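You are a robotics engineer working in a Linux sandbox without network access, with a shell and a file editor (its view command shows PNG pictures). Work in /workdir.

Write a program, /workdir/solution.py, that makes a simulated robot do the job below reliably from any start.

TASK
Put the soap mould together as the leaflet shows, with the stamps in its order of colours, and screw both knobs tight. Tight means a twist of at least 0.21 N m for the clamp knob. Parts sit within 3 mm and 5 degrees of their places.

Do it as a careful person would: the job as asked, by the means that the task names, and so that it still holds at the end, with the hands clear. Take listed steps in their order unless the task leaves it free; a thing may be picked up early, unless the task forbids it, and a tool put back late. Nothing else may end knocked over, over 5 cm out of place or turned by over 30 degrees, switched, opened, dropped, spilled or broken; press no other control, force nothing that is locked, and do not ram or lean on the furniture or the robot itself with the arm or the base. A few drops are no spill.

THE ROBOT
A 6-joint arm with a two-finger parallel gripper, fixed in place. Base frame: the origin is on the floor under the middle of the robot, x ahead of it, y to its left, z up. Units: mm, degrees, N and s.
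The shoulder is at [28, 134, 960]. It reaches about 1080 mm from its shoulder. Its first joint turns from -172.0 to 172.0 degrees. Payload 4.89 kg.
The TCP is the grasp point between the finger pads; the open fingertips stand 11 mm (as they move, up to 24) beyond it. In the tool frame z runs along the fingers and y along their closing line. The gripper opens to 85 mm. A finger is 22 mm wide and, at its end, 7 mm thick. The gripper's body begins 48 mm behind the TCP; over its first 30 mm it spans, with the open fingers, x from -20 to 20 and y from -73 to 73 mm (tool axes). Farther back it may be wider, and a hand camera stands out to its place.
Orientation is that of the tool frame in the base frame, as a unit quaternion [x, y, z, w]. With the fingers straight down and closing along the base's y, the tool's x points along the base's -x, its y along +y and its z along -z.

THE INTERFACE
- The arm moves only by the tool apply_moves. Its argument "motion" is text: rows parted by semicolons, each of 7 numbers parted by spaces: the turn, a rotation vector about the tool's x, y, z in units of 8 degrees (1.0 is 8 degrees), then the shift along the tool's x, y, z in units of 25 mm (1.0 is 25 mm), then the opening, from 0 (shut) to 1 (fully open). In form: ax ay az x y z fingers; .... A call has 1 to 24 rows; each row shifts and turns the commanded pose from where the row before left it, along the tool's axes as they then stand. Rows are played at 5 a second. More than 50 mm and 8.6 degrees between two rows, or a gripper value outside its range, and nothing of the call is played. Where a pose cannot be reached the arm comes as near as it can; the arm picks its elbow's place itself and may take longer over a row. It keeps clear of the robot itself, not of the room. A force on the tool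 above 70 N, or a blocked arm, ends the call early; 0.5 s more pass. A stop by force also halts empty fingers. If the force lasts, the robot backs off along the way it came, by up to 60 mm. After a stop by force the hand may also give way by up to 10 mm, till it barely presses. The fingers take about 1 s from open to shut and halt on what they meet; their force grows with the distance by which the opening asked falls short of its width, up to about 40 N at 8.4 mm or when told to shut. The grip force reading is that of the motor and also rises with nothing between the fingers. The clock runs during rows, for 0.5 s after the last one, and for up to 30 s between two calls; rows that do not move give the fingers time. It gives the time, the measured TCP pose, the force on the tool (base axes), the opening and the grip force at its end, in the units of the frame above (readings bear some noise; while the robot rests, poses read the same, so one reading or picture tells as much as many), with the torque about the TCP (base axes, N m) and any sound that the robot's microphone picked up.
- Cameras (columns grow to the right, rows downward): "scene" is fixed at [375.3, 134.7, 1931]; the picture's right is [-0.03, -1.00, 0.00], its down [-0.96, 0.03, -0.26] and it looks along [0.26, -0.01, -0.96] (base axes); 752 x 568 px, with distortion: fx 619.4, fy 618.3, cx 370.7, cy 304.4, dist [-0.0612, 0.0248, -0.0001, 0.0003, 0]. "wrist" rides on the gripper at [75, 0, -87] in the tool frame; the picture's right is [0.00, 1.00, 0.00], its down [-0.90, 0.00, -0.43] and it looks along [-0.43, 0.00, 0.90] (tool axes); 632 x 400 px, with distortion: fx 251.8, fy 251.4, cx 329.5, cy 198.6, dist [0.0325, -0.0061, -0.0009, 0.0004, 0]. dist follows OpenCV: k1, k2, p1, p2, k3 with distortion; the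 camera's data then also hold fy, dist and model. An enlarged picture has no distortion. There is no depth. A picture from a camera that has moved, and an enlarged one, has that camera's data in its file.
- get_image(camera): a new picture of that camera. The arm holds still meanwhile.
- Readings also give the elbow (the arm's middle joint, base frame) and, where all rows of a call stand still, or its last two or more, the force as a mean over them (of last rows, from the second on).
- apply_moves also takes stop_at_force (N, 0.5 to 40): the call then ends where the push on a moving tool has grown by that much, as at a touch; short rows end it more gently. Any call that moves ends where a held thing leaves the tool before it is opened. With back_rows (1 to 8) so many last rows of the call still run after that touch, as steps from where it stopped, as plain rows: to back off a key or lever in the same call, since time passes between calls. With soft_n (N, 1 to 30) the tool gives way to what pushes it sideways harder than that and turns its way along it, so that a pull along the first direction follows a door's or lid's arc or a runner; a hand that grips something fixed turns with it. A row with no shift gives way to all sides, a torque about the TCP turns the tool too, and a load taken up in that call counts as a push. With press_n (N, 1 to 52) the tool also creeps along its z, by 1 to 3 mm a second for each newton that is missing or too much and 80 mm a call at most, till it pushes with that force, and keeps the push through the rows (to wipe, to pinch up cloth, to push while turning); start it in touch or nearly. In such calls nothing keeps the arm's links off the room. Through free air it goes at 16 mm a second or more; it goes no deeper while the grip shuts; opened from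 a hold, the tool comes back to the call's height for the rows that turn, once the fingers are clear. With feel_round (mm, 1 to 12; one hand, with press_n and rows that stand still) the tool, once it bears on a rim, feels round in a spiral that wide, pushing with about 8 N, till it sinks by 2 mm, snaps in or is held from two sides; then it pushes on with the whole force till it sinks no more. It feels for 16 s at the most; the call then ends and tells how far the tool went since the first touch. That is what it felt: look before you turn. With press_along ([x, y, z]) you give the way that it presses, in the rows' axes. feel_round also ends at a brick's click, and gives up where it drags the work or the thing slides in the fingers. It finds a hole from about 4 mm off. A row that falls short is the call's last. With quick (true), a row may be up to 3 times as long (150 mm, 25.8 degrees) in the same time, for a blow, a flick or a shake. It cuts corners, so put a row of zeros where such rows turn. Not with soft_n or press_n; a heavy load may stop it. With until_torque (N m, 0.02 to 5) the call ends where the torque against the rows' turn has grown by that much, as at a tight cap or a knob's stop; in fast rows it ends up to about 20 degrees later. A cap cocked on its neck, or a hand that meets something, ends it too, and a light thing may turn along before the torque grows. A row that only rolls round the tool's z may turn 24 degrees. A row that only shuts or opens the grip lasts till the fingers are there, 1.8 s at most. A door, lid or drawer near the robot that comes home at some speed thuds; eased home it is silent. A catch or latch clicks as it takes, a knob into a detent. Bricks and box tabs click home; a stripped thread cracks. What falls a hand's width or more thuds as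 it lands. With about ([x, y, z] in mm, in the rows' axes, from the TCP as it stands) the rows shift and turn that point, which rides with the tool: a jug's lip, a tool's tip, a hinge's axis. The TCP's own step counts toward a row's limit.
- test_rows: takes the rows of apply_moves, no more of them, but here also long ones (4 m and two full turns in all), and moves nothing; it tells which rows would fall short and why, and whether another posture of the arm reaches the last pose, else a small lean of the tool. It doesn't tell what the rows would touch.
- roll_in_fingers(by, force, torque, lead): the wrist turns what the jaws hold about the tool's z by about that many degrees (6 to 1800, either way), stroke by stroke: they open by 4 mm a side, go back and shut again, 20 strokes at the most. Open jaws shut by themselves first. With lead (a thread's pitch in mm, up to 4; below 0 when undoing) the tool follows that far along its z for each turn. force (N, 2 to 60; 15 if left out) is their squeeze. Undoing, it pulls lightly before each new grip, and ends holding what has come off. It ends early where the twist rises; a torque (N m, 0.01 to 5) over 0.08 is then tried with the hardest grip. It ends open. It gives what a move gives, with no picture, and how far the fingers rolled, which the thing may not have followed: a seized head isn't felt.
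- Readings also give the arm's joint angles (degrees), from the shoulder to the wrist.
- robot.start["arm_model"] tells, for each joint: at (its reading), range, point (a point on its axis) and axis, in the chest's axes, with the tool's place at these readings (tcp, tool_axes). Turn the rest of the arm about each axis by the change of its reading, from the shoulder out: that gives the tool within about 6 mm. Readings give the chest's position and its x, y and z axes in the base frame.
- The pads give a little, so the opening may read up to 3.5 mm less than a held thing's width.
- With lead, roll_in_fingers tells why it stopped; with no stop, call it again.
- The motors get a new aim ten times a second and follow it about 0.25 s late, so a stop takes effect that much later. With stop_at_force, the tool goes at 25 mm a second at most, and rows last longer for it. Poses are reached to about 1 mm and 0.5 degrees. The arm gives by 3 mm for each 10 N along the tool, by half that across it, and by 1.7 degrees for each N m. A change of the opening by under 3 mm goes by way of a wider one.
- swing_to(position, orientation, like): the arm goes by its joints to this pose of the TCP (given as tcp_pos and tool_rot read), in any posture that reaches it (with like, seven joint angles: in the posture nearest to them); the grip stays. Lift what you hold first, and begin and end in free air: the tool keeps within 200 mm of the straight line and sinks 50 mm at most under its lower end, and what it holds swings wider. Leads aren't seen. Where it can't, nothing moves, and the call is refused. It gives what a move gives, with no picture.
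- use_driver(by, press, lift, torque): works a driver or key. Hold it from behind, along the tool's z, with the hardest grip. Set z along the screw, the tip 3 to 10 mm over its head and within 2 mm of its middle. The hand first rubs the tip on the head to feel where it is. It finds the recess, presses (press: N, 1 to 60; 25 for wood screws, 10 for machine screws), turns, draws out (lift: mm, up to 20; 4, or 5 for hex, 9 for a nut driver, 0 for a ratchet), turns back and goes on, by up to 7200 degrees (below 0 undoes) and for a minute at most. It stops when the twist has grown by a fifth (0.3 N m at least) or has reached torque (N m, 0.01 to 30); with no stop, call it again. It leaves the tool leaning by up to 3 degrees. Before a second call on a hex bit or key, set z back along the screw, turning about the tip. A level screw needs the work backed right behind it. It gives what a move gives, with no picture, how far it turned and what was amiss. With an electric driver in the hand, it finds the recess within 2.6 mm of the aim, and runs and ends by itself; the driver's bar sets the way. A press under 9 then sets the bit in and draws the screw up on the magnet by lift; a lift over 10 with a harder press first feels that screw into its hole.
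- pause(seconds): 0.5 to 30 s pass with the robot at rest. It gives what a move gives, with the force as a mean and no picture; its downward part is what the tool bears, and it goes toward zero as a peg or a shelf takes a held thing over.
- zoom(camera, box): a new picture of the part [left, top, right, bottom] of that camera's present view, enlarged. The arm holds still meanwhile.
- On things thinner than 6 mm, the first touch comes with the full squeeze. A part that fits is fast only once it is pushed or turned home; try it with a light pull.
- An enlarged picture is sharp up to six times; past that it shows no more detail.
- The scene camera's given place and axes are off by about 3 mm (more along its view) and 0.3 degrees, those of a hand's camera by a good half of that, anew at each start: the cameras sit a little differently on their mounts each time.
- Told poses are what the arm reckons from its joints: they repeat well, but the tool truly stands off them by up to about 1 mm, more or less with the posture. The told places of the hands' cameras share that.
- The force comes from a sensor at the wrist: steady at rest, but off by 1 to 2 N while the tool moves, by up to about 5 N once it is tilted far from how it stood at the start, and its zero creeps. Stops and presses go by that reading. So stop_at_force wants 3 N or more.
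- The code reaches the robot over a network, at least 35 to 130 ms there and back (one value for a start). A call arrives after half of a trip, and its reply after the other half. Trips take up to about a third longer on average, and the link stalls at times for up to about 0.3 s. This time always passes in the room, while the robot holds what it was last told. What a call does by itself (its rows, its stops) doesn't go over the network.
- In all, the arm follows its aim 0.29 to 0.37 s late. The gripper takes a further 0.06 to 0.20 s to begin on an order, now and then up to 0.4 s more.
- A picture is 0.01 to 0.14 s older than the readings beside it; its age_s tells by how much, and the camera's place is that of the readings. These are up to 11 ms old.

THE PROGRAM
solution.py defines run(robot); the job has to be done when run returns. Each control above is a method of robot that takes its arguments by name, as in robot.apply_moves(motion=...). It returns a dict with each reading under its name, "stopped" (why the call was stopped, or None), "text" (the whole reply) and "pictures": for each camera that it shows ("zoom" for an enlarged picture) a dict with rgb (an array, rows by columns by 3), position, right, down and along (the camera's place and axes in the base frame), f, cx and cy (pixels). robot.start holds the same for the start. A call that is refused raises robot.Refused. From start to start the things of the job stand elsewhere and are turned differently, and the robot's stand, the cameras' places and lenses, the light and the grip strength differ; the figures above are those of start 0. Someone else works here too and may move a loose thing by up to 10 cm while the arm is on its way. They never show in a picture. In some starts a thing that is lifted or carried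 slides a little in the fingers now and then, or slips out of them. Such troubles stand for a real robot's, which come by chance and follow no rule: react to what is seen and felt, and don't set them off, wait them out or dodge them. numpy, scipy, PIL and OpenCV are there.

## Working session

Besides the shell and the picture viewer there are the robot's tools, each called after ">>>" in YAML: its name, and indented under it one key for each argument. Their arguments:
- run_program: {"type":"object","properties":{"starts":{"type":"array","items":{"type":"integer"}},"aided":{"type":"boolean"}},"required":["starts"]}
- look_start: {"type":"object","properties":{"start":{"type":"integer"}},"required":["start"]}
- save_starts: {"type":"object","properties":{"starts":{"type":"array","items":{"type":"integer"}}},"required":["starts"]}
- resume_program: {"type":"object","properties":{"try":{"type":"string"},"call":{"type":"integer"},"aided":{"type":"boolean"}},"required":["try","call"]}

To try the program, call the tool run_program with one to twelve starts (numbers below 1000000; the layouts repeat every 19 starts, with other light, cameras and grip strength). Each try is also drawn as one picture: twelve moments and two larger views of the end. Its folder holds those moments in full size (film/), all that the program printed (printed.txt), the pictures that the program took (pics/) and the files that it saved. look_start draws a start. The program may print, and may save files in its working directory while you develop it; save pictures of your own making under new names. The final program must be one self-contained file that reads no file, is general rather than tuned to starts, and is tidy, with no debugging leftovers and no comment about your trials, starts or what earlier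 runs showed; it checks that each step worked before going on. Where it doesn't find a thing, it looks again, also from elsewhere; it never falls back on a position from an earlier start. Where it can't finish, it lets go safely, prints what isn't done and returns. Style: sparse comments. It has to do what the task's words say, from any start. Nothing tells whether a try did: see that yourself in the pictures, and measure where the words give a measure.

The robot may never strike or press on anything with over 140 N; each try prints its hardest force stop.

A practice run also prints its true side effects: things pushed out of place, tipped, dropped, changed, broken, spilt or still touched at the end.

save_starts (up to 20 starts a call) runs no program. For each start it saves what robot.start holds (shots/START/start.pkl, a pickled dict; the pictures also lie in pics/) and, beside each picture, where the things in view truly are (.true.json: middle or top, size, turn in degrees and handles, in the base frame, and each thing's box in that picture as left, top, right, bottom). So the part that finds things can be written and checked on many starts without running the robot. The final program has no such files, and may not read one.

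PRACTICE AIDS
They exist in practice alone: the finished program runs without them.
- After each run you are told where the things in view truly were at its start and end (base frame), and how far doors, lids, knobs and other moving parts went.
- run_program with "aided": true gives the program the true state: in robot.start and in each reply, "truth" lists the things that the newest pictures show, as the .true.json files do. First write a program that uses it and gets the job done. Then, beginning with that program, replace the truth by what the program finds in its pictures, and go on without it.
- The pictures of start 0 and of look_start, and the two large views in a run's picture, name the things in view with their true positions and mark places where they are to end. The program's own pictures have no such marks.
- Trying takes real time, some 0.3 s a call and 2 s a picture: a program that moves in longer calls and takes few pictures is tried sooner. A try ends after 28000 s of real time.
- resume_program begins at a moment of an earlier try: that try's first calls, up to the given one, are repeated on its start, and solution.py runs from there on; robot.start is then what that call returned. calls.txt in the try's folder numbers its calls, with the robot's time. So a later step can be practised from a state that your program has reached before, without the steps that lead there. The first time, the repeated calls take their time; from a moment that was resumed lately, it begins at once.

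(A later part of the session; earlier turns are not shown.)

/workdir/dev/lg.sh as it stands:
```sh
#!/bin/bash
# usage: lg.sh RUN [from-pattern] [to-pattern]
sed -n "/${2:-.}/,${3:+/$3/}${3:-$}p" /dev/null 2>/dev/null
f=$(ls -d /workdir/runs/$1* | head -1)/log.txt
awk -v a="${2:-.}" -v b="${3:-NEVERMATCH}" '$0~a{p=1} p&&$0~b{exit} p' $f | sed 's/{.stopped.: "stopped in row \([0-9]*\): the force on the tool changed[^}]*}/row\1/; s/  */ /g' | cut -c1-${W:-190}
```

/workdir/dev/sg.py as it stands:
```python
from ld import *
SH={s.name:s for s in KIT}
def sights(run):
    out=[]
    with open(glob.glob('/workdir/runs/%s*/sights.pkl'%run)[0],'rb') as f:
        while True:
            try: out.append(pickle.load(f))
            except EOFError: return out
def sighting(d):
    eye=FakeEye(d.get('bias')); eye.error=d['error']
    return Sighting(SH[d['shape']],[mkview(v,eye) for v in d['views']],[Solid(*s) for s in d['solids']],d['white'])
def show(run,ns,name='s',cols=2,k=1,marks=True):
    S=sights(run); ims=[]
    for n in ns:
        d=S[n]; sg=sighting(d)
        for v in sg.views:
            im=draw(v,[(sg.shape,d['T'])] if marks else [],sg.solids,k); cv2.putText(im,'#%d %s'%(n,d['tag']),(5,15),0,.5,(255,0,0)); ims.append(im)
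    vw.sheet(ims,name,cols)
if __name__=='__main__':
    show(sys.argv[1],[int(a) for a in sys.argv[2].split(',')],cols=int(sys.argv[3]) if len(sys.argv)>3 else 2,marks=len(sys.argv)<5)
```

>>> run_program:
  starts: [59,60,61,62,63,69,70,71,72,73,74,75]

```text
start 59: the program ran to its end; ended at 1111 s after 752 calls; force stops 0; side effects: none; picture: runs/022_start59/film.png
truly, at the start (base frame, mm): mould side middle [567.0, 275.0, 771.0], turned -90.0 degrees; mould end middle [731.0, 488.0, 769.0], turned -5.0 degrees; clamp bar middle [715.0, -75.0, 759.0], turned -90.0 degrees; mould side middle [465.0, 355.0, 762.0], turned 89.0 degrees; mould end middle [655.0, 534.0, 769.0], turned 0.0 degrees; clamp bar middle [715.0, -141.0, 759.0], turned -90.0 degrees; long divider middle [655.0, 577.0, 769.0], turned 0.0 degrees; short divider middle [655.0, 616.0, 769.0], turned 0.0 degrees; short divider middle [655.0, 655.0, 769.0], turned 0.0 degrees; short divider middle [655.0, 694.0, 769.0], turned 0.0 degrees; flower stamp middle [536.0, -238.0, 746.0], turned 69.0 degrees; star stamp middle [754.0, 67.0, 755.0], turned -132.0 degrees; ring stamp middle [526.0, 211.0, 755.0], turned -99.0 degrees; pearl stamp middle [504.0, -130.0, 755.0], turned -95.0 degrees; ring stamp middle [597.0, 24.0, 755.0], turned 115.0 degrees; pearl stamp middle [791.0, -5.0, 755.0], turned 64.0 degrees
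truly, at the end (base frame, mm): mould side middle [793.0, 275.0, 784.0], turned 90.0 degrees; mould end middle [716.0, 398.0, 787.0], turned -180.0 degrees; clamp bar middle [716.0, 414.0, 809.0], turned -90.0 degrees; mould side middle [637.0, 275.0, 784.0], turned -90.0 degrees; mould end middle [716.0, 152.0, 787.0], turned 0.0 degrees; clamp bar middle [715.0, 136.0, 809.0], turned -90.0 degrees; long divider middle [715.0, 275.0, 787.0], turned 90.0 degrees; short divider middle [716.0, 275.0, 787.0], turned 0.0 degrees; short divider middle [715.0, 335.0, 787.0], turned 0.0 degrees; short divider middle [715.0, 215.0, 787.0], turned -180.0 degrees; flower stamp middle [678.0, 245.0, 773.0], turned 129.0 degrees; star stamp middle [752.0, 305.0, 773.0], turned -118.0 degrees; ring stamp middle [753.0, 245.0, 773.0], turned -85.0 degrees; pearl stamp middle [679.0, 305.0, 773.0], turned -50.0 degrees; ring stamp middle [678.0, 365.0, 773.0], turned 146.0 degrees; pearl stamp middle [752.0, 185.0, 773.0], turned 79.0 degrees
the mould end does not go in; trying again
a knob is not where it was; trying again
a knob is not where it was; trying again
The mould is together and both knobs are tight.

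start 60: the program ran to its end; ended at 1025 s after 743 calls; force stops 0; side effects: none; picture: runs/022_start60/film.png
truly, at the start (base frame, mm): mould side middle [617.0, 175.0, 771.0], turned -90.0 degrees; mould end middle [705.0, 390.0, 769.0], turned 0.0 degrees; clamp bar middle [902.0, -168.0, 755.0], turned -77.0 degrees; mould side middle [565.0, 175.0, 771.0], turned -90.0 degrees; mould end middle [717.0, 655.0, 745.0], turned 176.0 degrees; clamp bar middle [765.0, -241.0, 759.0], turned -90.0 degrees; long divider middle [705.0, 477.0, 769.0], turned 0.0 degrees; short divider middle [705.0, 516.0, 769.0], turned 0.0 degrees; short divider middle [705.0, 555.0, 769.0], turned 0.0 degrees; short divider middle [705.0, 594.0, 769.0], turned 0.0 degrees; flower stamp middle [771.0, -364.0, 746.0], turned -113.0 degrees; star stamp middle [593.0, -240.0, 755.0], turned -166.0 degrees; ring stamp middle [637.0, -354.0, 746.0], turned -149.0 degrees; pearl stamp middle [543.0, -109.0, 755.0], turned -8.0 degrees; ring stamp middle [507.0, 24.0, 746.0], turned -21.0 degrees; pearl stamp middle [516.0, 167.0, 752.0], turned -90.0 degrees
truly, at the end (base frame, mm): mould side middle [843.0, 175.0, 784.0], turned 90.0 degrees; mould end middle [765.0, 298.0, 787.0], turned -180.0 degrees; clamp bar middle [765.0, 314.0, 809.0], turned -90.0 degrees; mould side middle [687.0, 175.0, 784.0], turned -90.0 degrees; mould end middle [765.0, 52.0, 787.0], turned 0.0 degrees; clamp bar middle [766.0, 36.0, 809.0], turned -90.0 degrees; long divider middle [765.0, 175.0, 787.0], turned 90.0 degrees; short divider middle [765.0, 175.0, 787.0], turned 0.0 degrees; short divider middle [765.0, 235.0, 787.0], turned 0.0 degrees; short divider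 middle [765.0, 115.0, 787.0], turned 0.0 degrees; flower stamp middle [728.0, 145.0, 773.0], turned -82.0 degrees; star stamp middle [802.0, 205.0, 773.0], turned -136.0 degrees; ring stamp middle [728.0, 265.0, 773.0], turned -89.0 degrees; pearl stamp middle [728.0, 205.0, 773.0], turned 22.0 degrees; ring stamp middle [802.0, 145.0, 773.0], turned -19.0 degrees; pearl stamp middle [802.0, 85.0, 773.0], turned -82.0 degrees
a yellow stamp is not where it was; trying again
a yellow stamp is not where it was; trying again
the mould side did not come up; trying again
The mould is together and both knobs are tight.

start 61: the program ran to its end; ended at 947 s after 631 calls; force stops 0; side effects: none; picture: runs/022_start61/film.png
truly, at the start (base frame, mm): mould side middle [567.0, 275.0, 771.0], turned -90.0 degrees; mould end middle [655.0, 490.0, 769.0], turned 0.0 degrees; clamp bar middle [715.0, -75.0, 759.0], turned -90.0 degrees; mould side middle [515.0, 275.0, 771.0], turned -90.0 degrees; mould end middle [655.0, 534.0, 769.0], turned 0.0 degrees; clamp bar middle [709.0, -208.0, 755.0], turned 127.0 degrees; long divider middle [655.0, 577.0, 769.0], turned 0.0 degrees; short divider middle [655.0, 616.0, 769.0], turned 0.0 degrees; short divider middle [655.0, 655.0, 769.0], turned 0.0 degrees; short divider middle [655.0, 694.0, 769.0], turned 0.0 degrees; flower stamp middle [779.0, 66.0, 755.0], turned 35.0 degrees; star stamp middle [544.0, 22.0, 755.0], turned -176.0 degrees; ring stamp middle [471.0, 224.0, 754.0], turned 102.0 degrees; pearl stamp middle [848.0, -13.0, 751.0], turned -89.0 degrees; ring stamp middle [472.0, -81.0, 754.0], turned -164.0 degrees; pearl stamp middle [453.0, 89.0, 746.0], turned -175.0 degrees
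truly, at the end (base frame, mm): mould side middle [793.0, 275.0, 784.0], turned 90.0 degrees; mould end middle [716.0, 398.0, 787.0], turned 180.0 degrees; clamp bar middle [715.0, 414.0, 809.0], turned -91.0 degrees; mould side middle [637.0, 275.0, 784.0], turned -90.0 degrees; mould end middle [715.0, 152.0, 787.0], turned 0.0 degrees; clamp bar middle [715.0, 136.0, 809.0], turned 90.0 degrees; long divider middle [715.0, 275.0, 787.0], turned 90.0 degrees; short divider middle [716.0, 275.0, 787.0], turned 0.0 degrees; short divider middle [716.0, 335.0, 787.0], turned 0.0 degrees; short divider middle [715.0, 215.0, 787.0], turned 180.0 degrees; flower stamp middle [753.0, 365.0, 773.0], turned 5.0 degrees; star stamp middle [678.0, 185.0, 773.0], turned -161.0 degrees; ring stamp middle [753.0, 245.0, 773.0], turned 104.0 degrees; pearl stamp middle [753.0, 185.0, 773.0], turned -74.0 degrees; ring stamp middle [679.0, 365.0, 773.0], turned -137.0 degrees; pearl stamp middle [678.0, 305.0, 773.0], turned -160.0 degrees
The mould is together and both knobs are tight.

start 62: the program ran to its end; ended at 892 s after 727 calls; force stops 0; side effects: none; picture: runs/022_start62/film.png
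truly, at the start (base frame, mm): mould side middle [452.0, 220.0, 746.0], turned -90.0 degrees; mould end middle [655.0, 390.0, 769.0], turned 0.0 degrees; clamp bar middle [715.0, -175.0, 759.0], turned -90.0 degrees; mould side middle [515.0, 175.0, 771.0], turned -90.0 degrees; mould end middle [682.0, 681.0, 745.0], turned 29.0 degrees; clamp bar middle [715.0, -241.0, 759.0], turned -90.0 degrees; long divider middle [655.0, 477.0, 769.0], turned 0.0 degrees; short divider middle [655.0, 516.0, 769.0], turned 0.0 degrees; short divider middle [655.0, 555.0, 769.0], turned 0.0 degrees; short divider middle [655.0, 594.0, 769.0], turned 0.0 degrees; flower stamp middle [656.0, -332.0, 746.0], turned -71.0 degrees; star stamp middle [586.0, 45.0, 755.0], turned 174.0 degrees; ring stamp middle [730.0, -375.0, 746.0], turned -26.0 degrees; pearl stamp middle [584.0, 125.0, 755.0], turned -105.0 degrees; ring stamp middle [958.0, -65.0, 746.0], turned 42.0 degrees; pearl stamp middle [457.0, -2.0, 746.0], turned 52.0 degrees
truly, at the end (base frame, mm): mould side middle [665.0, -435.0, 885.0], turned -90.0 degrees; mould end middle [655.0, 390.0, 769.0], turned 0.0 degrees; clamp bar middle [715.0, -175.0, 759.0], turned -90.0 degrees; mould side middle [792.0, 175.0, 784.0], turned 90.0 degrees; mould end middle [682.0, 681.0, 745.0], turned 29.0 degrees; clamp bar middle [715.0, -241.0, 759.0], turned -90.0 degrees; long divider middle [655.0, 477.0, 769.0], turned 0.0 degrees; short divider middle [655.0, 516.0, 769.0], turned 0.0 degrees; short divider middle [655.0, 555.0, 769.0], turned 0.0 degrees; short divider middle [655.0, 594.0, 769.0], turned 0.0 degrees; flower stamp middle [677.0, 145.0, 773.0], turned -26.0 degrees; star stamp middle [751.0,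 205.0, 773.0], turned -170.0 degrees; ring stamp middle [677.0, 265.0, 773.0], turned 35.0 degrees; pearl stamp middle [751.0, 85.0, 773.0], turned -105.0 degrees; ring stamp middle [751.0, 145.0, 773.0], turned 87.0 degrees; pearl stamp middle [677.0, 205.0, 773.0], turned 52.0 degrees
a yellow stamp is not where it was; trying again
a yellow stamp is not where it was; trying again
the fingers did not close on the mould side; trying again
a mould side is not where it was; trying again
a mould side is not where it was; trying again
a mould side is not where it was; trying again
a mould side is not where it was; trying again
a mould side is not where it was; trying again
a mould side is not where it was; trying again
a mould side is not where it was; trying again
a mould side is not where it was; trying again
a mould side is not where it was; trying again
a mould side is not where it was; trying again
a mould side is not where it was; trying again
a mould side is not where it was; trying again
Stopped: the mould side could not be fitted.
Not done: mould side, mould end, mould end, long divider, short divider, short divider, short divider, clamp bar, clamp bar, knob, knob.

start 63: the program ran to its end; ended at 1320 s after 876 calls; force stops 0; side effects: none; picture: runs/022_start63/film.png
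truly, at the start (base frame, mm): mould side middle [467.0, 325.0, 771.0], turned -90.0 degrees; mould end middle [555.0, 540.0, 769.0], turned 0.0 degrees; clamp bar middle [734.0, -16.0, 755.0], turned -94.0 degrees; mould side middle [415.0, 325.0, 771.0], turned -90.0 degrees; mould end middle [555.0, 584.0, 769.0], turned 0.0 degrees; clamp bar middle [602.0, -102.0, 759.0], turned 88.0 degrees; long divider middle [555.0, 627.0, 769.0], turned 0.0 degrees; short divider middle [555.0, 666.0, 769.0], turned 0.0 degrees; short divider middle [555.0, 705.0, 769.0], turned 0.0 degrees; short divider middle [555.0, 744.0, 769.0], turned 0.0 degrees; flower stamp middle [457.0, -216.0, 746.0], turned 165.0 degrees; star stamp middle [365.0, 368.0, 752.0], turned -7.0 degrees; ring stamp middle [386.0, -58.0, 755.0], turned -179.0 degrees; pearl stamp middle [563.0, -4.0, 755.0], turned 133.0 degrees; ring stamp middle [549.0, 73.0, 755.0], turned -49.0 degrees; pearl stamp middle [363.0, 76.0, 751.0], turned -171.0 degrees
truly, at the end (base frame, mm): mould side middle [693.0, 325.0, 784.0], turned 90.0 degrees; mould end middle [616.0, 448.0, 787.0], turned 180.0 degrees; clamp bar middle [615.0, 463.0, 809.0], turned 90.0 degrees; mould side middle [503.0, 326.0, 765.0], turned -90.0 degrees; mould end middle [616.0, 202.0, 787.0], turned 0.0 degrees; clamp bar middle [615.0, 185.0, 809.0], turned 90.0 degrees; long divider middle [616.0, 325.0, 787.0], turned 90.0 degrees; short divider middle [616.0, 325.0, 787.0], turned 0.0 degrees; short divider middle [615.0, 385.0, 787.0], turned 0.0 degrees; short divider middle [616.0, 265.0, 787.0], turned 0.0 degrees; flower stamp middle [578.0, 295.0, 773.0], turned -135.0 degrees; star stamp middle [652.0, 355.0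, 773.0], turned -22.0 degrees; ring stamp middle [578.0, 415.0, 773.0], turned -119.0 degrees; pearl stamp middle [652.0, 235.0, 773.0], turned 163.0 degrees; ring stamp middle [652.0, 295.0, 773.0], turned -34.0 degrees; pearl stamp middle [578.0, 355.0, 773.0], turned -155.0 degrees
a yellow stamp is not where it was; trying again
a yellow stamp is not where it was; trying again
the clamp bar does not go in; trying again
the clamp bar does not go in; trying again
the clamp bar does not go in; trying again
The mould is together and both knobs are tight.

start 69: the program ran to its end; ended at 896 s after 648 calls; force stops 0; side effects: none; picture: runs/022_start69/film.png
truly, at the start (base frame, mm): mould side middle [517.0, 175.0, 771.0], turned -90.0 degrees; mould end middle [605.0, 390.0, 769.0], turned 0.0 degrees; clamp bar middle [665.0, -175.0, 759.0], turned -90.0 degrees; mould side middle [465.0, 175.0, 771.0], turned -90.0 degrees; mould end middle [605.0, 434.0, 769.0], turned 0.0 degrees; clamp bar middle [669.0, -253.0, 759.0], turned -94.0 degrees; long divider middle [605.0, 477.0, 769.0], turned 0.0 degrees; short divider middle [605.0, 516.0, 769.0], turned 0.0 degrees; short divider middle [605.0, 555.0, 769.0], turned 0.0 degrees; short divider middle [605.0, 594.0, 769.0], turned 0.0 degrees; flower stamp middle [665.0, -113.0, 755.0], turned 77.0 degrees; star stamp middle [439.0, -329.0, 746.0], turned -148.0 degrees; ring stamp middle [584.0, -328.0, 746.0], turned -40.0 degrees; pearl stamp middle [790.0, -77.0, 753.0], turned -119.0 degrees; ring stamp middle [422.0, 162.0, 754.0], turned -169.0 degrees; pearl stamp middle [653.0, -36.0, 755.0], turned 167.0 degrees
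truly, at the end (base frame, mm): mould side middle [743.0, 175.0, 784.0], turned 90.0 degrees; mould end middle [665.0, 298.0, 787.0], turned 180.0 degrees; clamp bar middle [665.0, 314.0, 809.0], turned -90.0 degrees; mould side middle [587.0, 175.0, 784.0], turned -90.0 degrees; mould end middle [665.0, 52.0, 787.0], turned 0.0 degrees; clamp bar middle [664.0, 36.0, 809.0], turned -91.0 degrees; long divider middle [665.0, 175.0, 787.0], turned 90.0 degrees; short divider middle [665.0, 175.0, 787.0], turned 0.0 degrees; short divider middle [665.0, 235.0, 787.0], turned 0.0 degrees; short divider middle [665.0, 116.0, 787.0], turned 0.0 degrees; flower stamp middle [628.0, 145.0, 773.0], turned 105.0 degrees; star stamp middle [628.0, 85.0, 773.0], turned -88.0 degrees; ring stamp middle [628.0, 266.0, 773.0], turned 20.0 degrees; pearl stamp middle [628.0, 205.0, 773.0], turned -122.0 degrees; ring stamp middle [702.0, 145.0, 773.0], turned -170.0 degrees; pearl stamp middle [702.0, 85.0, 773.0], turned -148.0 degrees
the move ended early: stopped in row 7: the held thing left the tool; the commanded pose is now the measured one; trying again
The mould is together and both knobs are tight.

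start 70: the program ran to its end; ended at 889 s after 666 calls; force stops 0; side effects: none; picture: runs/022_start70/film.png
truly, at the start (base frame, mm): mould side middle [517.0, 175.0, 771.0], turned -90.0 degrees; mould end middle [497.0, 567.0, 769.0], turned -97.0 degrees; clamp bar middle [665.0, -175.0, 759.0], turned -90.0 degrees; mould side middle [465.0, 175.0, 771.0], turned -90.0 degrees; mould end middle [605.0, 434.0, 769.0], turned 0.0 degrees; clamp bar middle [666.0, -319.0, 755.0], turned -129.0 degrees; long divider middle [605.0, 477.0, 769.0], turned 0.0 degrees; short divider middle [605.0, 516.0, 769.0], turned 0.0 degrees; short divider middle [605.0, 555.0, 769.0], turned 0.0 degrees; short divider middle [605.0, 594.0, 769.0], turned 0.0 degrees; flower stamp middle [446.0, -256.0, 755.0], turned 50.0 degrees; star stamp middle [474.0, -78.0, 755.0], turned 141.0 degrees; ring stamp middle [617.0, -118.0, 755.0], turned -15.0 degrees; pearl stamp middle [568.0, -25.0, 755.0], turned 83.0 degrees; ring stamp middle [720.0, -122.0, 755.0], turned -24.0 degrees; pearl stamp middle [418.0, -47.0, 753.0], turned 179.0 degrees
truly, at the end (base frame, mm): mould side middle [743.0, 175.0, 784.0], turned 90.0 degrees; mould end middle [666.0, 52.0, 787.0], turned 0.0 degrees; clamp bar middle [665.0, 314.0, 809.0], turned -90.0 degrees; mould side middle [587.0, 175.0, 784.0], turned -90.0 degrees; mould end middle [665.0, 298.0, 787.0], turned -180.0 degrees; clamp bar middle [665.0, 36.0, 809.0], turned -90.0 degrees; long divider middle [665.0, 175.0, 787.0], turned 90.0 degrees; short divider middle [665.0, 175.0, 787.0], turned 0.0 degrees; short divider middle [666.0, 115.0, 787.0], turned 0.0 degrees; short divider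 middle [665.0, 235.0, 787.0], turned 0.0 degrees; flower stamp middle [628.0, 145.0, 773.0], turned 96.0 degrees; star stamp middle [702.0, 205.0, 773.0], turned 171.0 degrees; ring stamp middle [703.0, 145.0, 773.0], turned 30.0 degrees; pearl stamp middle [702.0, 85.0, 773.0], turned 172.0 degrees; ring stamp middle [628.0, 265.0, 773.0], turned -48.0 degrees; pearl stamp middle [628.0, 204.0, 773.0], turned 180.0 degrees
a blue stamp is not where it was; trying again
a blue stamp is not where it was; trying again
the short divider has caught and turned in the fingers; trying again
The mould is together and both knobs are tight.

start 71: the program ran to its end; ended at 982 s after 671 calls; force stops 0; side effects: none; picture: runs/022_start71/film.png
truly, at the start (base frame, mm): mould side middle [559.0, 85.0, 762.0], turned -88.0 degrees; mould end middle [664.0, 290.0, 769.0], turned 95.0 degrees; clamp bar middle [940.0, -86.0, 755.0], turned -93.0 degrees; mould side middle [615.0, 225.0, 771.0], turned -90.0 degrees; mould end middle [714.0, 772.0, 760.0], turned -87.0 degrees; clamp bar middle [815.0, -191.0, 759.0], turned -90.0 degrees; long divider middle [755.0, 527.0, 769.0], turned 0.0 degrees; short divider middle [755.0, 566.0, 769.0], turned 0.0 degrees; short divider middle [755.0, 605.0, 769.0], turned 0.0 degrees; short divider middle [755.0, 644.0, 769.0], turned 0.0 degrees; flower stamp middle [925.0, 22.0, 755.0], turned -4.0 degrees; star stamp middle [761.0, -325.0, 746.0], turned 12.0 degrees; ring stamp middle [659.0, -276.0, 746.0], turned 147.0 degrees; pearl stamp middle [828.0, 5.0, 755.0], turned 82.0 degrees; ring stamp middle [665.0, 154.0, 755.0], turned 168.0 degrees; pearl stamp middle [629.0, 28.0, 755.0],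 turned 41.0 degrees
truly, at the end (base frame, mm): mould side middle [737.0, 225.0, 784.0], turned -90.0 degrees; mould end middle [814.0, 348.0, 787.0], turned -180.0 degrees; clamp bar middle [815.0, 364.0, 809.0], turned -90.0 degrees; mould side middle [893.0, 226.0, 784.0], turned 90.0 degrees; mould end middle [815.0, 102.0, 787.0], turned 0.0 degrees; clamp bar middle [815.0, 86.0, 809.0], turned -90.0 degrees; long divider middle [815.0, 225.0, 787.0], turned 90.0 degrees; short divider middle [815.0, 225.0, 787.0], turned 0.0 degrees; short divider middle [815.0, 285.0, 787.0], turned 0.0 degrees; short divider middle [815.0, 165.0, 787.0], turned -180.0 degrees; flower stamp middle [852.0, 315.0, 773.0], turned 42.0 degrees; star stamp middle [779.0, 135.0, 773.0], turned 42.0 degrees; ring stamp middle [778.0, 315.0, 773.0], turned -168.0 degrees; pearl stamp middle [852.0, 135.0, 773.0], turned 98.0 degrees; ring stamp middle [852.0, 195.0, 773.0], turned 168.0 degrees; pearl stamp middle [778.0, 255.0, 773.0], turned 86.0 degrees
a short divider is not where it was; trying again
a short divider is not where it was; trying again
a short divider is not where it was; trying again
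a short divider is not where it was; trying again
The mould is together and both knobs are tight.

start 72: the program ran to its end; ended at 879 s after 632 calls; force stops 0; side effects: none; picture: runs/022_start72/film.png
truly, at the start (base frame, mm): mould side middle [517.0, 225.0, 771.0], turned -90.0 degrees; mould end middle [681.0, 417.0, 769.0], turned -1.0 degrees; clamp bar middle [665.0, -125.0, 759.0], turned -90.0 degrees; mould side middle [485.0, 221.0, 771.0], turned 92.0 degrees; mould end middle [605.0, 484.0, 769.0], turned 0.0 degrees; clamp bar middle [665.0, -191.0, 759.0], turned -90.0 degrees; long divider middle [605.0, 527.0, 769.0], turned 0.0 degrees; short divider middle [605.0, 566.0, 769.0], turned 0.0 degrees; short divider middle [605.0, 605.0, 769.0], turned 0.0 degrees; short divider middle [605.0, 644.0, 769.0], turned 0.0 degrees; flower stamp middle [509.0, -311.0, 746.0], turned -64.0 degrees; star stamp middle [566.0, 19.0, 755.0], turned -42.0 degrees; ring stamp middle [412.0, -41.0, 751.0], turned -111.0 degrees; pearl stamp middle [590.0, -57.0, 755.0], turned 107.0 degrees; ring stamp middle [653.0, -72.0, 755.0], turned 167.0 degrees; pearl stamp middle [410.0, 64.0, 751.0], turned 25.0 degrees
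truly, at the end (base frame, mm): mould side middle [742.0, 225.0, 784.0], turned 90.0 degrees; mould end middle [664.0, 348.0, 787.0], turned 180.0 degrees; clamp bar middle [665.0, 364.0, 809.0], turned -90.0 degrees; mould side middle [586.0, 225.0, 784.0], turned -90.0 degrees; mould end middle [665.0, 102.0, 787.0], turned 0.0 degrees; clamp bar middle [665.0, 86.0, 809.0], turned -90.0 degrees; long divider middle [665.0, 225.0, 787.0], turned 90.0 degrees; short divider middle [665.0, 225.0, 787.0], turned 0.0 degrees; short divider middle [665.0, 285.0, 787.0], turned 0.0 degrees; short divider middle [665.0, 165.0, 787.0], turned 0.0 degrees; flower stamp middle [628.0, 195.0, 773.0], turned -19.0 degrees; star stamp middle [628.0, 135.0, 773.0], turned 29.0 degrees; ring stamp middle [628.0, 315.0, 773.0], turned -98.0 degrees; pearl stamp middle [702.0, 135.0, 773.0], turned 122.0 degrees; ring stamp middle [701.0, 195.0, 773.0], turned -133.0 degrees; pearl stamp middle [628.0, 255.0, 773.0], turned 39.0 degrees
a yellow stamp is not where it was; trying again
a yellow stamp is not where it was; trying again
The mould is together and both knobs are tight.

start 73: the program ran to its end; ended at 883 s after 627 calls; force stops 0; side effects: none; picture: runs/022_start73/film.png
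truly, at the start (base frame, mm): mould side middle [517.0, 275.0, 771.0], turned -90.0 degrees; mould end middle [733.0, 803.0, 760.0], turned -1.0 degrees; clamp bar middle [665.0, -75.0, 759.0], turned -90.0 degrees; mould side middle [452.0, 79.0, 771.0], turned -90.0 degrees; mould end middle [605.0, 534.0, 769.0], turned 0.0 degrees; clamp bar middle [636.0, -168.0, 755.0], turned -71.0 degrees; long divider middle [605.0, 577.0, 769.0], turned 0.0 degrees; short divider middle [605.0, 616.0, 769.0], turned 0.0 degrees; short divider middle [605.0, 655.0, 769.0], turned 0.0 degrees; short divider middle [605.0, 694.0, 769.0], turned 0.0 degrees; flower stamp middle [640.0, -9.0, 755.0], turned -90.0 degrees; star stamp middle [408.0, 23.0, 746.0], turned 80.0 degrees; ring stamp middle [565.0, -9.0, 755.0], turned -90.0 degrees; pearl stamp middle [495.0, -5.0, 755.0], turned -7.0 degrees; ring stamp middle [640.0, 57.0, 755.0], turned -90.0 degrees; pearl stamp middle [468.0, 281.0, 755.0], turned -85.0 degrees
truly, at the end (base frame, mm): mould side middle [743.0, 275.0, 784.0], turned 90.0 degrees; mould end middle [665.0, 152.0, 787.0], turned 0.0 degrees; clamp bar middle [665.0, 414.0, 809.0], turned -90.0 degrees; mould side middle [586.0, 275.0, 784.0], turned -90.0 degrees; mould end middle [665.0, 398.0, 787.0], turned 180.0 degrees; clamp bar middle [664.0, 136.0, 809.0], turned -90.0 degrees; long divider middle [665.0, 275.0, 787.0], turned 90.0 degrees; short divider middle [665.0, 275.0, 787.0], turned 0.0 degrees; short divider middle [665.0, 335.0, 787.0], turned 0.0 degrees; short divider middle [665.0, 215.0, 787.0], turned 0.0 degrees; flower stamp middle [702.0, 365.0, 773.0], turned -75.0 degrees; star stamp middle [628.0, 185.0, 773.0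], turned 80.0 degrees; ring stamp middle [627.0, 365.0, 773.0], turned -60.0 degrees; pearl stamp middle [628.0, 305.0, 773.0], turned 8.0 degrees; ring stamp middle [702.0, 245.0, 773.0], turned -90.0 degrees; pearl stamp middle [702.0, 185.0, 773.0], turned -99.0 degrees
The mould is together and both knobs are tight.

start 74: the program ran to its end; ended at 896 s after 637 calls; force stops 0; side effects: none; picture: runs/022_start74/film.png
truly, at the start (base frame, mm): mould side middle [667.0, 225.0, 771.0], turned -90.0 degrees; mould end middle [755.0, 440.0, 769.0], turned 0.0 degrees; clamp bar middle [815.0, -125.0, 759.0], turned -90.0 degrees; mould side middle [615.0, 225.0, 771.0], turned -90.0 degrees; mould end middle [740.0, 412.0, 769.0], turned 179.0 degrees; clamp bar middle [907.0, -224.0, 751.0], turned -60.0 degrees; long divider middle [755.0, 527.0, 769.0], turned 0.0 degrees; short divider middle [755.0, 566.0, 769.0], turned 0.0 degrees; short divider middle [755.0, 605.0, 769.0], turned 0.0 degrees; short divider middle [755.0, 644.0, 769.0], turned 0.0 degrees; flower stamp middle [760.0, -217.0, 755.0], turned -73.0 degrees; star stamp middle [789.0, -9.0, 755.0], turned -21.0 degrees; ring stamp middle [713.0, -330.0, 746.0], turned -144.0 degrees; pearl stamp middle [737.0, -64.0, 755.0], turned 12.0 degrees; ring stamp middle [919.0, -13.0, 755.0], turned -70.0 degrees; pearl stamp middle [569.0, -107.0, 753.0], turned 139.0 degrees
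truly, at the end (base frame, mm): mould side middle [893.0, 225.0, 784.0], turned 90.0 degrees; mould end middle [815.0, 102.0, 787.0], turned 0.0 degrees; clamp bar middle [815.0, 364.0, 809.0], turned -90.0 degrees; mould side middle [737.0, 225.0, 784.0], turned -90.0 degrees; mould end middle [815.0, 348.0, 787.0], turned -180.0 degrees; clamp bar middle [815.0, 85.0, 809.0], turned -90.0 degrees; long divider middle [815.0, 225.0, 787.0], turned 90.0 degrees; short divider middle [815.0, 225.0, 787.0], turned 0.0 degrees; short divider middle [815.0, 285.0, 787.0], turned 0.0 degrees; short divider middle [815.0, 165.0, 787.0], turned 180.0 degrees; flower stamp middle [778.0, 195.0, 773.0], turned -43.0 degrees; star stamp middle [852.0, 255.0, 773.0], turned 9.0 degrees; ring stamp middle [778.0, 315.0, 773.0], turned -99.0 degrees; pearl stamp middle [852.0, 135.0, 773.0], turned 27.0 degrees; ring stamp middle [852.0, 195.0, 773.0], turned -55.0 degrees; pearl stamp middle [778.0, 255.0, 773.0], turned -174.0 degrees
a yellow stamp is not where it was; trying again
a yellow stamp is not where it was; trying again
The mould is together and both knobs are tight.

start 75: the program ran to its end; ended at 1264 s after 867 calls; force stops 0; side effects: none; picture: runs/022_start75/film.png
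truly, at the start (base frame, mm): mould side middle [617.0, 175.0, 771.0], turned -90.0 degrees; mould end middle [705.0, 390.0, 769.0], turned 0.0 degrees; clamp bar middle [902.0, -134.0, 755.0], turned 106.0 degrees; mould side middle [565.0, 175.0, 771.0], turned -90.0 degrees; mould end middle [705.0, 434.0, 769.0], turned 0.0 degrees; clamp bar middle [695.0, -313.0, 755.0], turned 25.0 degrees; long divider middle [705.0, 477.0, 769.0], turned 0.0 degrees; short divider middle [705.0, 516.0, 769.0], turned 0.0 degrees; short divider middle [705.0, 555.0, 769.0], turned 0.0 degrees; short divider middle [705.0, 594.0, 769.0], turned 0.0 degrees; flower stamp middle [764.0, -52.0, 755.0], turned -8.0 degrees; star stamp middle [548.0, -279.0, 754.0], turned -159.0 degrees; ring stamp middle [693.0, -174.0, 755.0], turned 71.0 degrees; pearl stamp middle [821.0, -261.0, 755.0], turned -77.0 degrees; ring stamp middle [829.0, -31.0, 755.0], turned -133.0 degrees; pearl stamp middle [689.0, -105.0, 755.0], turned 105.0 degrees
truly, at the end (base frame, mm): mould side middle [843.0, 176.0, 784.0], turned 90.0 degrees; mould end middle [765.0, 299.0, 787.0], turned -180.0 degrees; clamp bar middle [765.0, 314.0, 809.0], turned -90.0 degrees; mould side middle [687.0, 175.0, 784.0], turned -90.0 degrees; mould end middle [766.0, 52.0, 787.0], turned 0.0 degrees; clamp bar middle [765.0, 35.0, 809.0], turned 90.0 degrees; long divider middle [766.0, 175.0, 787.0], turned 90.0 degrees; short divider middle [765.0, 176.0, 787.0], turned 0.0 degrees; short divider middle [765.0, 236.0, 787.0], turned 0.0 degrees; short divider middle [766.0, 116.0, 787.0], turned 0.0 degrees; flower stamp middle [802.0, 265.0, 773.0], turned 22.0 degrees; star stamp middle [728.0, 85.0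, 773.0], turned -80.0 degrees; ring stamp middle [728.0, 265.0, 773.0], turned 117.0 degrees; pearl stamp middle [728.0, 205.0, 773.0], turned -47.0 degrees; ring stamp middle [802.0, 146.0, 773.0], turned -178.0 degrees; pearl stamp middle [802.0, 85.0, 773.0], turned 121.0 degrees
the clamp bar does not go in; trying again
the clamp bar does not go in; trying again
the clamp bar does not go in; trying again
a clamp bar is not where it was; trying again
a clamp bar is not where it was; trying again
The mould is together and both knobs are tight.
```

```bash
cd /workdir
for s in 59 60 61 62 63 69 70 71 72 73 74 75; do echo "== $s"; egrep "SLID|push False|tip False|TROUBLE" runs/022_start$s/log.txt | awk '{$1=$1};1' | cut -c1-100 | grep -v "not where it was" | head -24; done
```

```text
== 59
377 555.4 push False [-1.1 0. 25.9] F [0.3 0.1 1.8] w 10.1
381 559.1 hold#61 [-0.4 -0. 8. 0. 0. 0.4] 0.78 w 10.1 SLID
390 579.9 push False [ 0.5 0.3 18.3] F [0.2 0.7 1.8] w 10.1
403 604.6 push False [-0.7 0.2 17.9] F [0.9 0.3 1.6] w 10.1
404 606.5 TROUBLE the mould end does not go in
507 761.6 push False [0.5 0.1 3.1] F [-0.9 -2.6 9.9] w 4.0
511 765.3 hold#83 [ 0.9 -0.1 2. 0.4 -0. -0.1] 0.88 w 4.0 SLID
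606 897.8 hold#101 [ 0.4 -0.1 1.9 -0. -0.4 0.2] 0.94 w 35.9 SLID
== 60
157 216.0 hold#19 [-0.3 0.2 -0.2 -0. -2.1 0. ] 0.89 w 34.0 SLID
302 414.7 TROUBLE the mould side did not come up
== 61
123 171.7 hold#12 [-0.1 0.3 0.2 -0. 3.8 -0. ] 0.89 w 34.0 SLID
== 62
183 252.9 hold#25 [ 0.2 0. -0.3 0.1 2.9 -0. ] 0.89 w 34.1 SLID
329 461.9 TROUBLE the fingers did not close on the mould side
726 889.3 TROUBLE the mould side could not be fitted
== 63
73 89.2 hold#2 [-0.3 0.2 0.6 0. -2. 0. ] 0.85 w 34.0 SLID
457 644.4 push False [ 1.9 -0.3 2.9] F [-0.9 -2.4 10.7] w 4.0
470 669.5 push False [ 0.9 -0.3 2.6] F [-1.5 -2.3 10.8] w 4.0
512 736.5 push False [-0.8 -0. 2. ] F [ 0.2 -0.4 8.1] w 4.0
549 790.6 hold#97 [-0.4 0.1 -2. -0. -0.6 0. ] 0.93 w 4.0 SLID
554 805.8 push False [ 0.7 -0.2 2.3] F [-0.4 -2. 11.2] w 4.0
562 816.2 hold#99 [-0.4 0. -1.9 -0.1 -0.5 -0. ] 0.93 w 4.0 SLID
598 871.7 push False [-0.2 0.1 3.7] F [-1. 0.4 1.5] w 35.9
611 895.9 push False [0.3 0.1 3.6] F [-2.3 -0.8 13.1] w 35.9
624 920.4 push False [1.2 0.5 3.1] F [-0.3 -1.9 12.6] w 35.9
625 922.3 TROUBLE the clamp bar does not go in
630 929.2 hold#107 [-0.1 0. 2.7 0.1 -0.1 -0.5] 0.86 w 35.9 SLID
665 984.4 push False [ 0.7 -0.2 4.1] F [-2.6 -1.4 14.6] w 35.9
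678 1008.8 push False [0.6 0.2 3.4] F [-0.8 0.6 11.8] w 35.9
691 1033.2 push False [0.9 0.5 3.5] F [ 0.3 -1.1 12. ] w 35.9
692 1035.2 TROUBLE the clamp bar does not go in
697 1041.6 hold#114 [-0. -0.1 4.2 -0.1 -0. 0.3] 0.77 w 35.9 SLID
731 1090.8 push False [ 0.8 -0.1 4. ] F [ 0.8 -0.5 12.1] w 35.9
744 1115.1 push False [1. 0.1 3.4] F [-1.6 -0.5 12.6] w 35.9
757 1139.5 push False [ 0.4 -0.1 3.3] F [-0.9 -2.2 12.2] w 35.9
758 1141.4 TROUBLE the clamp bar does not go in
786 1178.7 hold#125 [ 0. 0.1 3.9 0. 0. -0.1] 0.92 w 35.9 SLID
== 69
127 172.0 hold#13 [-0.2 0. 0.8 -0. -2.9 -0. ] 0.88 w 33.6 SLID
226 320.7 hold#33 [-0.5 -0. -2.2 -0. -0.6 -0. ] 0.89 w 33.6 SLID
400 561.6 TROUBLE the move ended early: stopped in row 7: the held thing left the tool; the commande
556 757.5 hold#96 [-0.1 -0.1 2.2 -0.1 -0.3 0.2] 0.94 w 36.0 SLID
== 70
193 240.6 hold#29 [-0. -0.1 -0.3 0. 1.9 0. ] 0.89 w 34.0 SLID
482 631.4 hold#85 [ 0.9 0. 4.2 -0.3 0.1 -0.3] 0.92 w 4.0 SLID
482 631.4 TROUBLE the short divider has caught and turned in the fingers
== 71
94 119.0 hold#7 [ 0.5 0.3 -0.8 -0. -2.7 -0. ] 0.89 w 34.0 SLID
== 72
168 230.3 hold#22 [-0. 0.2 -0.3 -0. -3.5 -0. ] 0.88 w 33.6 SLID
== 73
== 74
70 86.3 hold#2 [-0.3 0.3 -0. -0. 1.9 0. ] 0.89 w 34.1 SLID
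== 75
120 158.2 hold#12 [-0.1 0.2 -0.2 -0. 1.9 -0. ] 0.89 w 33.9 SLID
122 162.0 hold#13 [-0.1 -0. 0.5 -0. -2.2 0. ] 0.89 w 33.9 SLID
526 728.0 push False [ 1. -0.1 4.3] F [-2.7 -3.2 13.5] w 35.9
539 752.3 push False [ 0.9 -0.4 3.4] F [-2.6 -3.3 11.2] w 35.9
549 772.0 push False [ 1. -0.1 3.4] F [-0.7 -0.8 10.5] w 35.9
550 773.9 TROUBLE the clamp bar does not go in
590 837.4 push False [ 0.9 -0.3 3.9] F [-0.9 -1.5 11.1] w 35.9
603 861.7 push False [0.7 0. 3.6] F [-1.5 0.2 11.3] w 35.9
613 881.3 push False [ 1.3 -0.1 3.6] F [-1.2 -3.4 11.4] w 35.9
614 883.3 TROUBLE the clamp bar does not go in
655 946.1 push False [ 0.9 -0.1 4.3] F [-1.3 -2.9 14.3] w 35.9
668 970.8 push False [1. 0.4 4.2] F [-1.4 1. 13.1] w 35.9
681 995.2 push False [ 1.1 -0.1 3.5] F [-1.8 -2.5 10.8] w 35.9
682 997.1 TROUBLE the clamp bar does not go in
721 1060.1 push False [ 0.7 -0.1 4. ] F [-1.3 -2.5 13. ] w 35.9
734 1084.5 push False [ 1.2 -0.3 3.6] F [-2.1 -3. 11.2] w 35.9
```

```bash
cd /workdir; W=150 dev/lg.sh 022_start63 "PLACE 8" "PLACE 17" | grep -v "row[0-9]" | head -100
```

```text
 278 381.4 PLACE 8 mould side
 284 386.2 inspect#47 mould side [-148.1 -0.1 5.2 0. -0. -90. ] [0.1 0.1 0.1] 0.98
 284 386.2 plan final c0.9 play 14 tool [-148.1 -0.1 34.2 -180. -0. -90. ] -> [ 78. 0. 46.4 -179.9 0. 90. ]
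 287 391.4 pick#48 [-0.1 -0.1 0. -0. 0. -0. ] 0.90
 298 405.4 hold#49 [-0.1 -0.1 -0.1 0.1 0. -0.1] 0.96 w 12.0 
 302 413.9 hold#50 [-0. -0. -0. -0. -0.1 0. ] 0.95 w 12.0 
 304 420.6 tip True F [-2.4 0.1 4.7] M [0.0, -0.02, 0.2]
 305 421.9 push True [-0.6 0.5 0.8] F [-2. -1.6 6.9] w 12.0
 309 425.9 advance#51 [ 0.2 0. -0.3 0.1 -0.2 0. ] 0.97
 309 425.9 PLACE 9 mould side
 315 433.2 inspect#52 mould side [-200.1 -0. 4.6 0.1 0. -90. ] [ 0. 0.1 -0.3] 0.98
 315 433.2 plan final c0.5 play 14 tool [-200.1 -0.1 33.6 -179.9 0. -90. ] -> [-78. 0. 46.6 179.9 -0. -90. ]
 318 437.7 pick#53 [-0.3 0.2 0.2 -0. -0.1 -0. ] 0.97
 326 446.9 hold#54 [-0. -0.1 -0.3 0.1 0.1 0.1] 0.96 w 12.0 
 329 449.9 hold#55 [ 0. 0. 0. -0. -0. -0.] 0.95 w 12.0 
 331 456.4 tip True F [-0.9 -0.6 4.4] M [-0.01, -0.02, 0.09]
 332 457.8 push True [ 0.4 -0.5 0.3] F [-2. -0.6 7.7] w 12.0
 336 461.3 advance#56 [ 0.1 -0.4 0.2 -0.2 -0.4 -0. ] 0.97
 336 461.3 PLACE 10 mould end
 340 466.3 inspect#57 mould end [-60.1 215.4 2.5 0.9 0. 0. ] [ 0.1 0.4 -0. ] 0.96
 340 466.3 plan final c2.4 play 14 tool [ -87.1 215. 31. -179.1 0. 0. ] -> [ 27.1 123. 48.4 -180. -0.1 180. ]
 344 473.9 pick#58 [-0.4 -0.3 -0. 0. -0.2 -0. ] 0.95
 355 487.5 hold#59 [-0.3 -0. -0.1 -0. 0.1 -0. ] 0.94 w 10.1 
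 359 495.5 hold#60 [ 1.4 0.2 0.9 0. -0.2 0.1] 0.86 w 10.1 
 363 502.1 hold#61 [-0.1 -0. 0.3 -0.1 -0.1 -0. ] 0.87 w 10.1 
 363 502.1 tip True F [-0.5 -0.2 -0.1] M [0.0, -0.03, -0.02]
 364 505.5 push True [ 0. -0.2 0.6] F [-1.1 -0.5 6.6] w 10.1
 368 509.0 advance#62 [-0.9 0.1 0.1 -0. 0.5 0.1] 0.94
 368 509.0 PLACE 11 mould end
 372 514.6 inspect#63 mould end [-60.2 259.4 2.5 178.8 0.1 180. ] [-0. 0.4 -0.1] 0.93
 372 514.6 plan final c1.3 play 14 tool [-33.3 258.8 31.1 178.8 0.1 180. ] -> [ 27.1 -123. 48.5 -180. -0.1 -180. ]
 375 518.6 pick#64 [-0.2 0.1 0.1 -0. 0.3 -0. ] 0.95
 386 532.5 hold#65 [-0.2 0.3 -0.1 0. -0. -0. ] 0.92 w 10.1 
 389 536.7 hold#66 [-0.1 0. 0.2 0. -0. 0. ] 0.93 w 10.1 
 393 543.3 hold#67 [-0.1 -0.1 0.2 0. -0. -0.1] 0.92 w 10.1 
 393 543.3 tip True F [-0.3 0.1 0.2] M [-0.03, -0.02, 0.0]
 396 552.4 push True [0.5 0.1 0.1] F [-0.5 -0.3 6.5] w 10.1
 400 556.3 advance#68 [-0. -0.2 -0. 0.1 -0.5 -0. ] 0.94
 400 556.3 PLACE 12 long divider
 405 562.3 inspect#69 long divider [-60.3 302.1 2.4 0.5 0. 0. ] [-0.2 0. -0.1] 0.98
 405 562.3 plan final c0.4 play 14 tool [ -32.3 301.8 30.8 179.5 -0. -180. ] -> [ 0.1 28. 48.4 179.9 -0. -90. ]
 408 567.0 pick#70 [ 0.1 0.1 0.3 -0.1 -0. -0. ] 0.94
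 418 579.1 hold#71 [-0.2 -0.2 -0.1 0.7 0.1 0.1] 0.96 w 4.0 
 421 584.6 hold#72 [-0. 0.1 -0.1 -0.2 0.1 -0.1] 0.96 w 4.0 
 425 591.3 hold#73 [ 0. -0.1 0.1 0.4 -0. -0. ] 0.96 w 4.0 
 425 591.3 tip True F [-0.8 0. 0. ] M [0.01, -0.03, -0.01]
 426 594.8 push True [0.2 0.6 0.6] F [-1.6 -0.5 6.4] w 4.0
 430 598.8 advance#74 [-0.1 0.2 0.2 -0.4 0.2 -0. ] 0.89
 430 598.8 PLACE 13 short divider
 434 604.0 inspect#75 short divider [-60.4 341.1 2.5 0.5 -0.1 0. ] [-0.4 -0.1 0.1] 0.95
 434 604.0 plan final c3.1 play 14 tool [ -44.4 340.9 30.9 179.5 0.1 -180. ] -> [ 16.1 0. 48.4 -180. -0.1 -180. ]
 437 609.5 pick#76 [ 0.3 0.3 -0. -0. 0.1 -0. ] 0.94
 445 618.7 hold#77 [-0.1 -0. -0.2 0.3 0.1 0.1] 0.93 w 4.0 
 448 622.8 hold#78 [-1.3 -0.2 0.2 0.4 0. 0.2] 0.87 w 4.0 
 452 629.4 hold#79 [ 0.1 0. 0.1 0. -0.1 -0.1] 0.89 w 4.0 
 452 629.4 tip True F [-0.3 -0.5 0.5] M [0.02, 0.0, 0.0]
 457 644.4 push False [ 1.9 -0.3 2.9] F [-0.9 -2.4 10.7] w 4.0
 461 648.1 hold#80 [ 0.9 0. 0. 0.2 -0.1 -0.2] 0.85 w 4.0 
 465 654.7 hold#81 [ 0.1 -0. 0.8 0.1 0.2 -0.1] 0.93 w 4.0 
 465 654.7 tip True F [-0.7 -0.3 0.2] M [-0.05, -0.08, 0.03]
 470 669.5 push False [ 0.9 -0.3 2.6] F [-1.5 -2.3 10.8] w 4.0
 474 673.2 hold#82 [ 0.1 -0.1 1. 0. -0.1 0.1] 0.87 w 4.0 
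 478 679.7 hold#83 [ 0.1 0.1 0. -0.1 -0. -0.1] 0.93 w 4.0 
 478 679.7 tip True F [0.4 0.1 0.7] M [-0.06, -0.07, 0.02]
 481 688.6 push True [-1.3 -0.2 1.8] F [ 1. -0.3 8.9] w 4.0
 485 691.7 advance#84 [-0.3 0.4 -0.2 -0.2 1.1 0.2] 0.94
 485 691.7 PLACE 14 short divider
 489 697.5 inspect#85 short divider [-60.4 380.4 2.3 0.4 -0.1 -0. ] [-0.4 0.2 -0.2] 0.95
 489 697.5 plan final c3.2 play 14 tool [-44.4 380.2 30.7 179.6 0.1 180. ] -> [ 16.1 60. 48.4 -180. -0.1 -180. ]
 492 701.8 pick#86 [ 0.1 -0.1 0. -0. 0. 0. ] 0.94
 500 711.0 hold#87 [-0. -0.1 -0.3 0.5 0. 0.1] 0.93 w 4.0 
 503 715.1 hold#88 [-0.4 0. 0.3 0.3 -0. -0.2] 0.86 w 4.0 
 507 721.6 hold#89 [-0.4 -0.1 0.2 0. -0.1 0.1] 0.87 w 4.0 
 507 721.6 tip True F [0. 0. 0.2] M [-0.02, 0.04, 0.02]
 512 736.5 push False [-0.8 -0. 2. ] F [ 0.2 -0.4 8.1] w 4.0
 516 740.1 hold#90 [ 0.1 -0.2 1.1 0.1 -0. 0.1] 0.87 w 4.0 
 520 746.7 hold#91 [ 0.1 0.1 0.2 -0.1 0. -0. ] 0.93 w 4.0 
 520 746.7 tip True F [-0.4 0.1 0.3] M [-0.03, -0.02, 0.02]
 523 755.9 push True [ 0.7 -0.2 1.1] F [-1.3 -0.2 7.5] w 4.0
 527 759.0 advance#92 [-0.1 0.2 0.4 -0.1 -0.2 -0. ] 0.93
 527 759.0 PLACE 15 short divider
 531 764.8 inspect#93 short divider [-60.3 419.2 2.5 0. -0. 0. ] [-0.3 -0.2 0.2] 0.96
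 531 764.8 plan final c3.1 play 14 tool [ -44.3 419.2 30.9 180. 0. -180. ] -> [ 16.1 -60. 48.4 -180. -0.1 -180. ]
 534 769.7 pick#94 [ 0.2 0. 0.1 -0. -0.1 -0. ] 0.92
 542 778.9 hold#95 [-0.1 -0. 0. 0.3 0.1 0.1] 0.93 w 4.0 
 545 784.1 hold#96 [-0.6 -0.2 0.2 0.5 -0.1 -0. ] 0.93 w 4.0 
 549 790.6 hold#97 [-0.4 0.1 -2. -0. -0.6 0. ] 0.93 w 4.0 SLID
 549 790.6 tip True F [-1.1 0. 0.6] M [0.0, 0.02, 0.01]
 554 805.8 push False [ 0.7 -0.2 2.3] F [-0.4 -2. 11.2] w 4.0
 558 809.5 hold#98 [ 0.7 0.1 1.2 0.1 0.4 -0. ] 0.93 w 4.0 
 562 816.2 hold#99 [-0.4 0. -1.9 -0.1 -0.5 -0. ] 0.93 w 4.0 SLID
 562 816.2 tip True F [-0.3 -0.3 0.4] M [0.02, -0.03, 0.0]
 565 825.5 push True [0.4 0.2 0.7] F [-1.6 0.2 4.8] w 4.0
 569 829.2 advance#100 [ 0. 0.1 0.5 -0. -0.1 -0. ] 0.92
 569 829.2 PLACE 16 clamp bar
 575 834.5 inspect#101 clamp bar [ 119.9 -340.9 -11. 0.3 -3.2 176. ] [-0.7 -0.2 0.9] 0.96
 575 834.5 plan final c0.1 play 14 tool [ 121.3 -340.9 12.4 -179.7 -3.2 176. ] -> [ 0.1 139. 65.6 -180. -0.1 -180. ]
 578 837.0 pick#102 [ 0.1 0.1 -0.3 -0.1 0.1 -0.1] 0.95
 586 846.3 hold#103 [ 0.1 0.1 0.5 -0. -0.2 -0. ] 0.93 w 35.9 
 589 851.0 hold#104 [-0. -0.1 -0.1 -0. -0.1 0. ] 0.93 w 35.9 
```

```bash
cd /workdir; ./py dev/sg.py 022_start63 78,80,84,92,100,104 3 
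```

```text
(no output)
```

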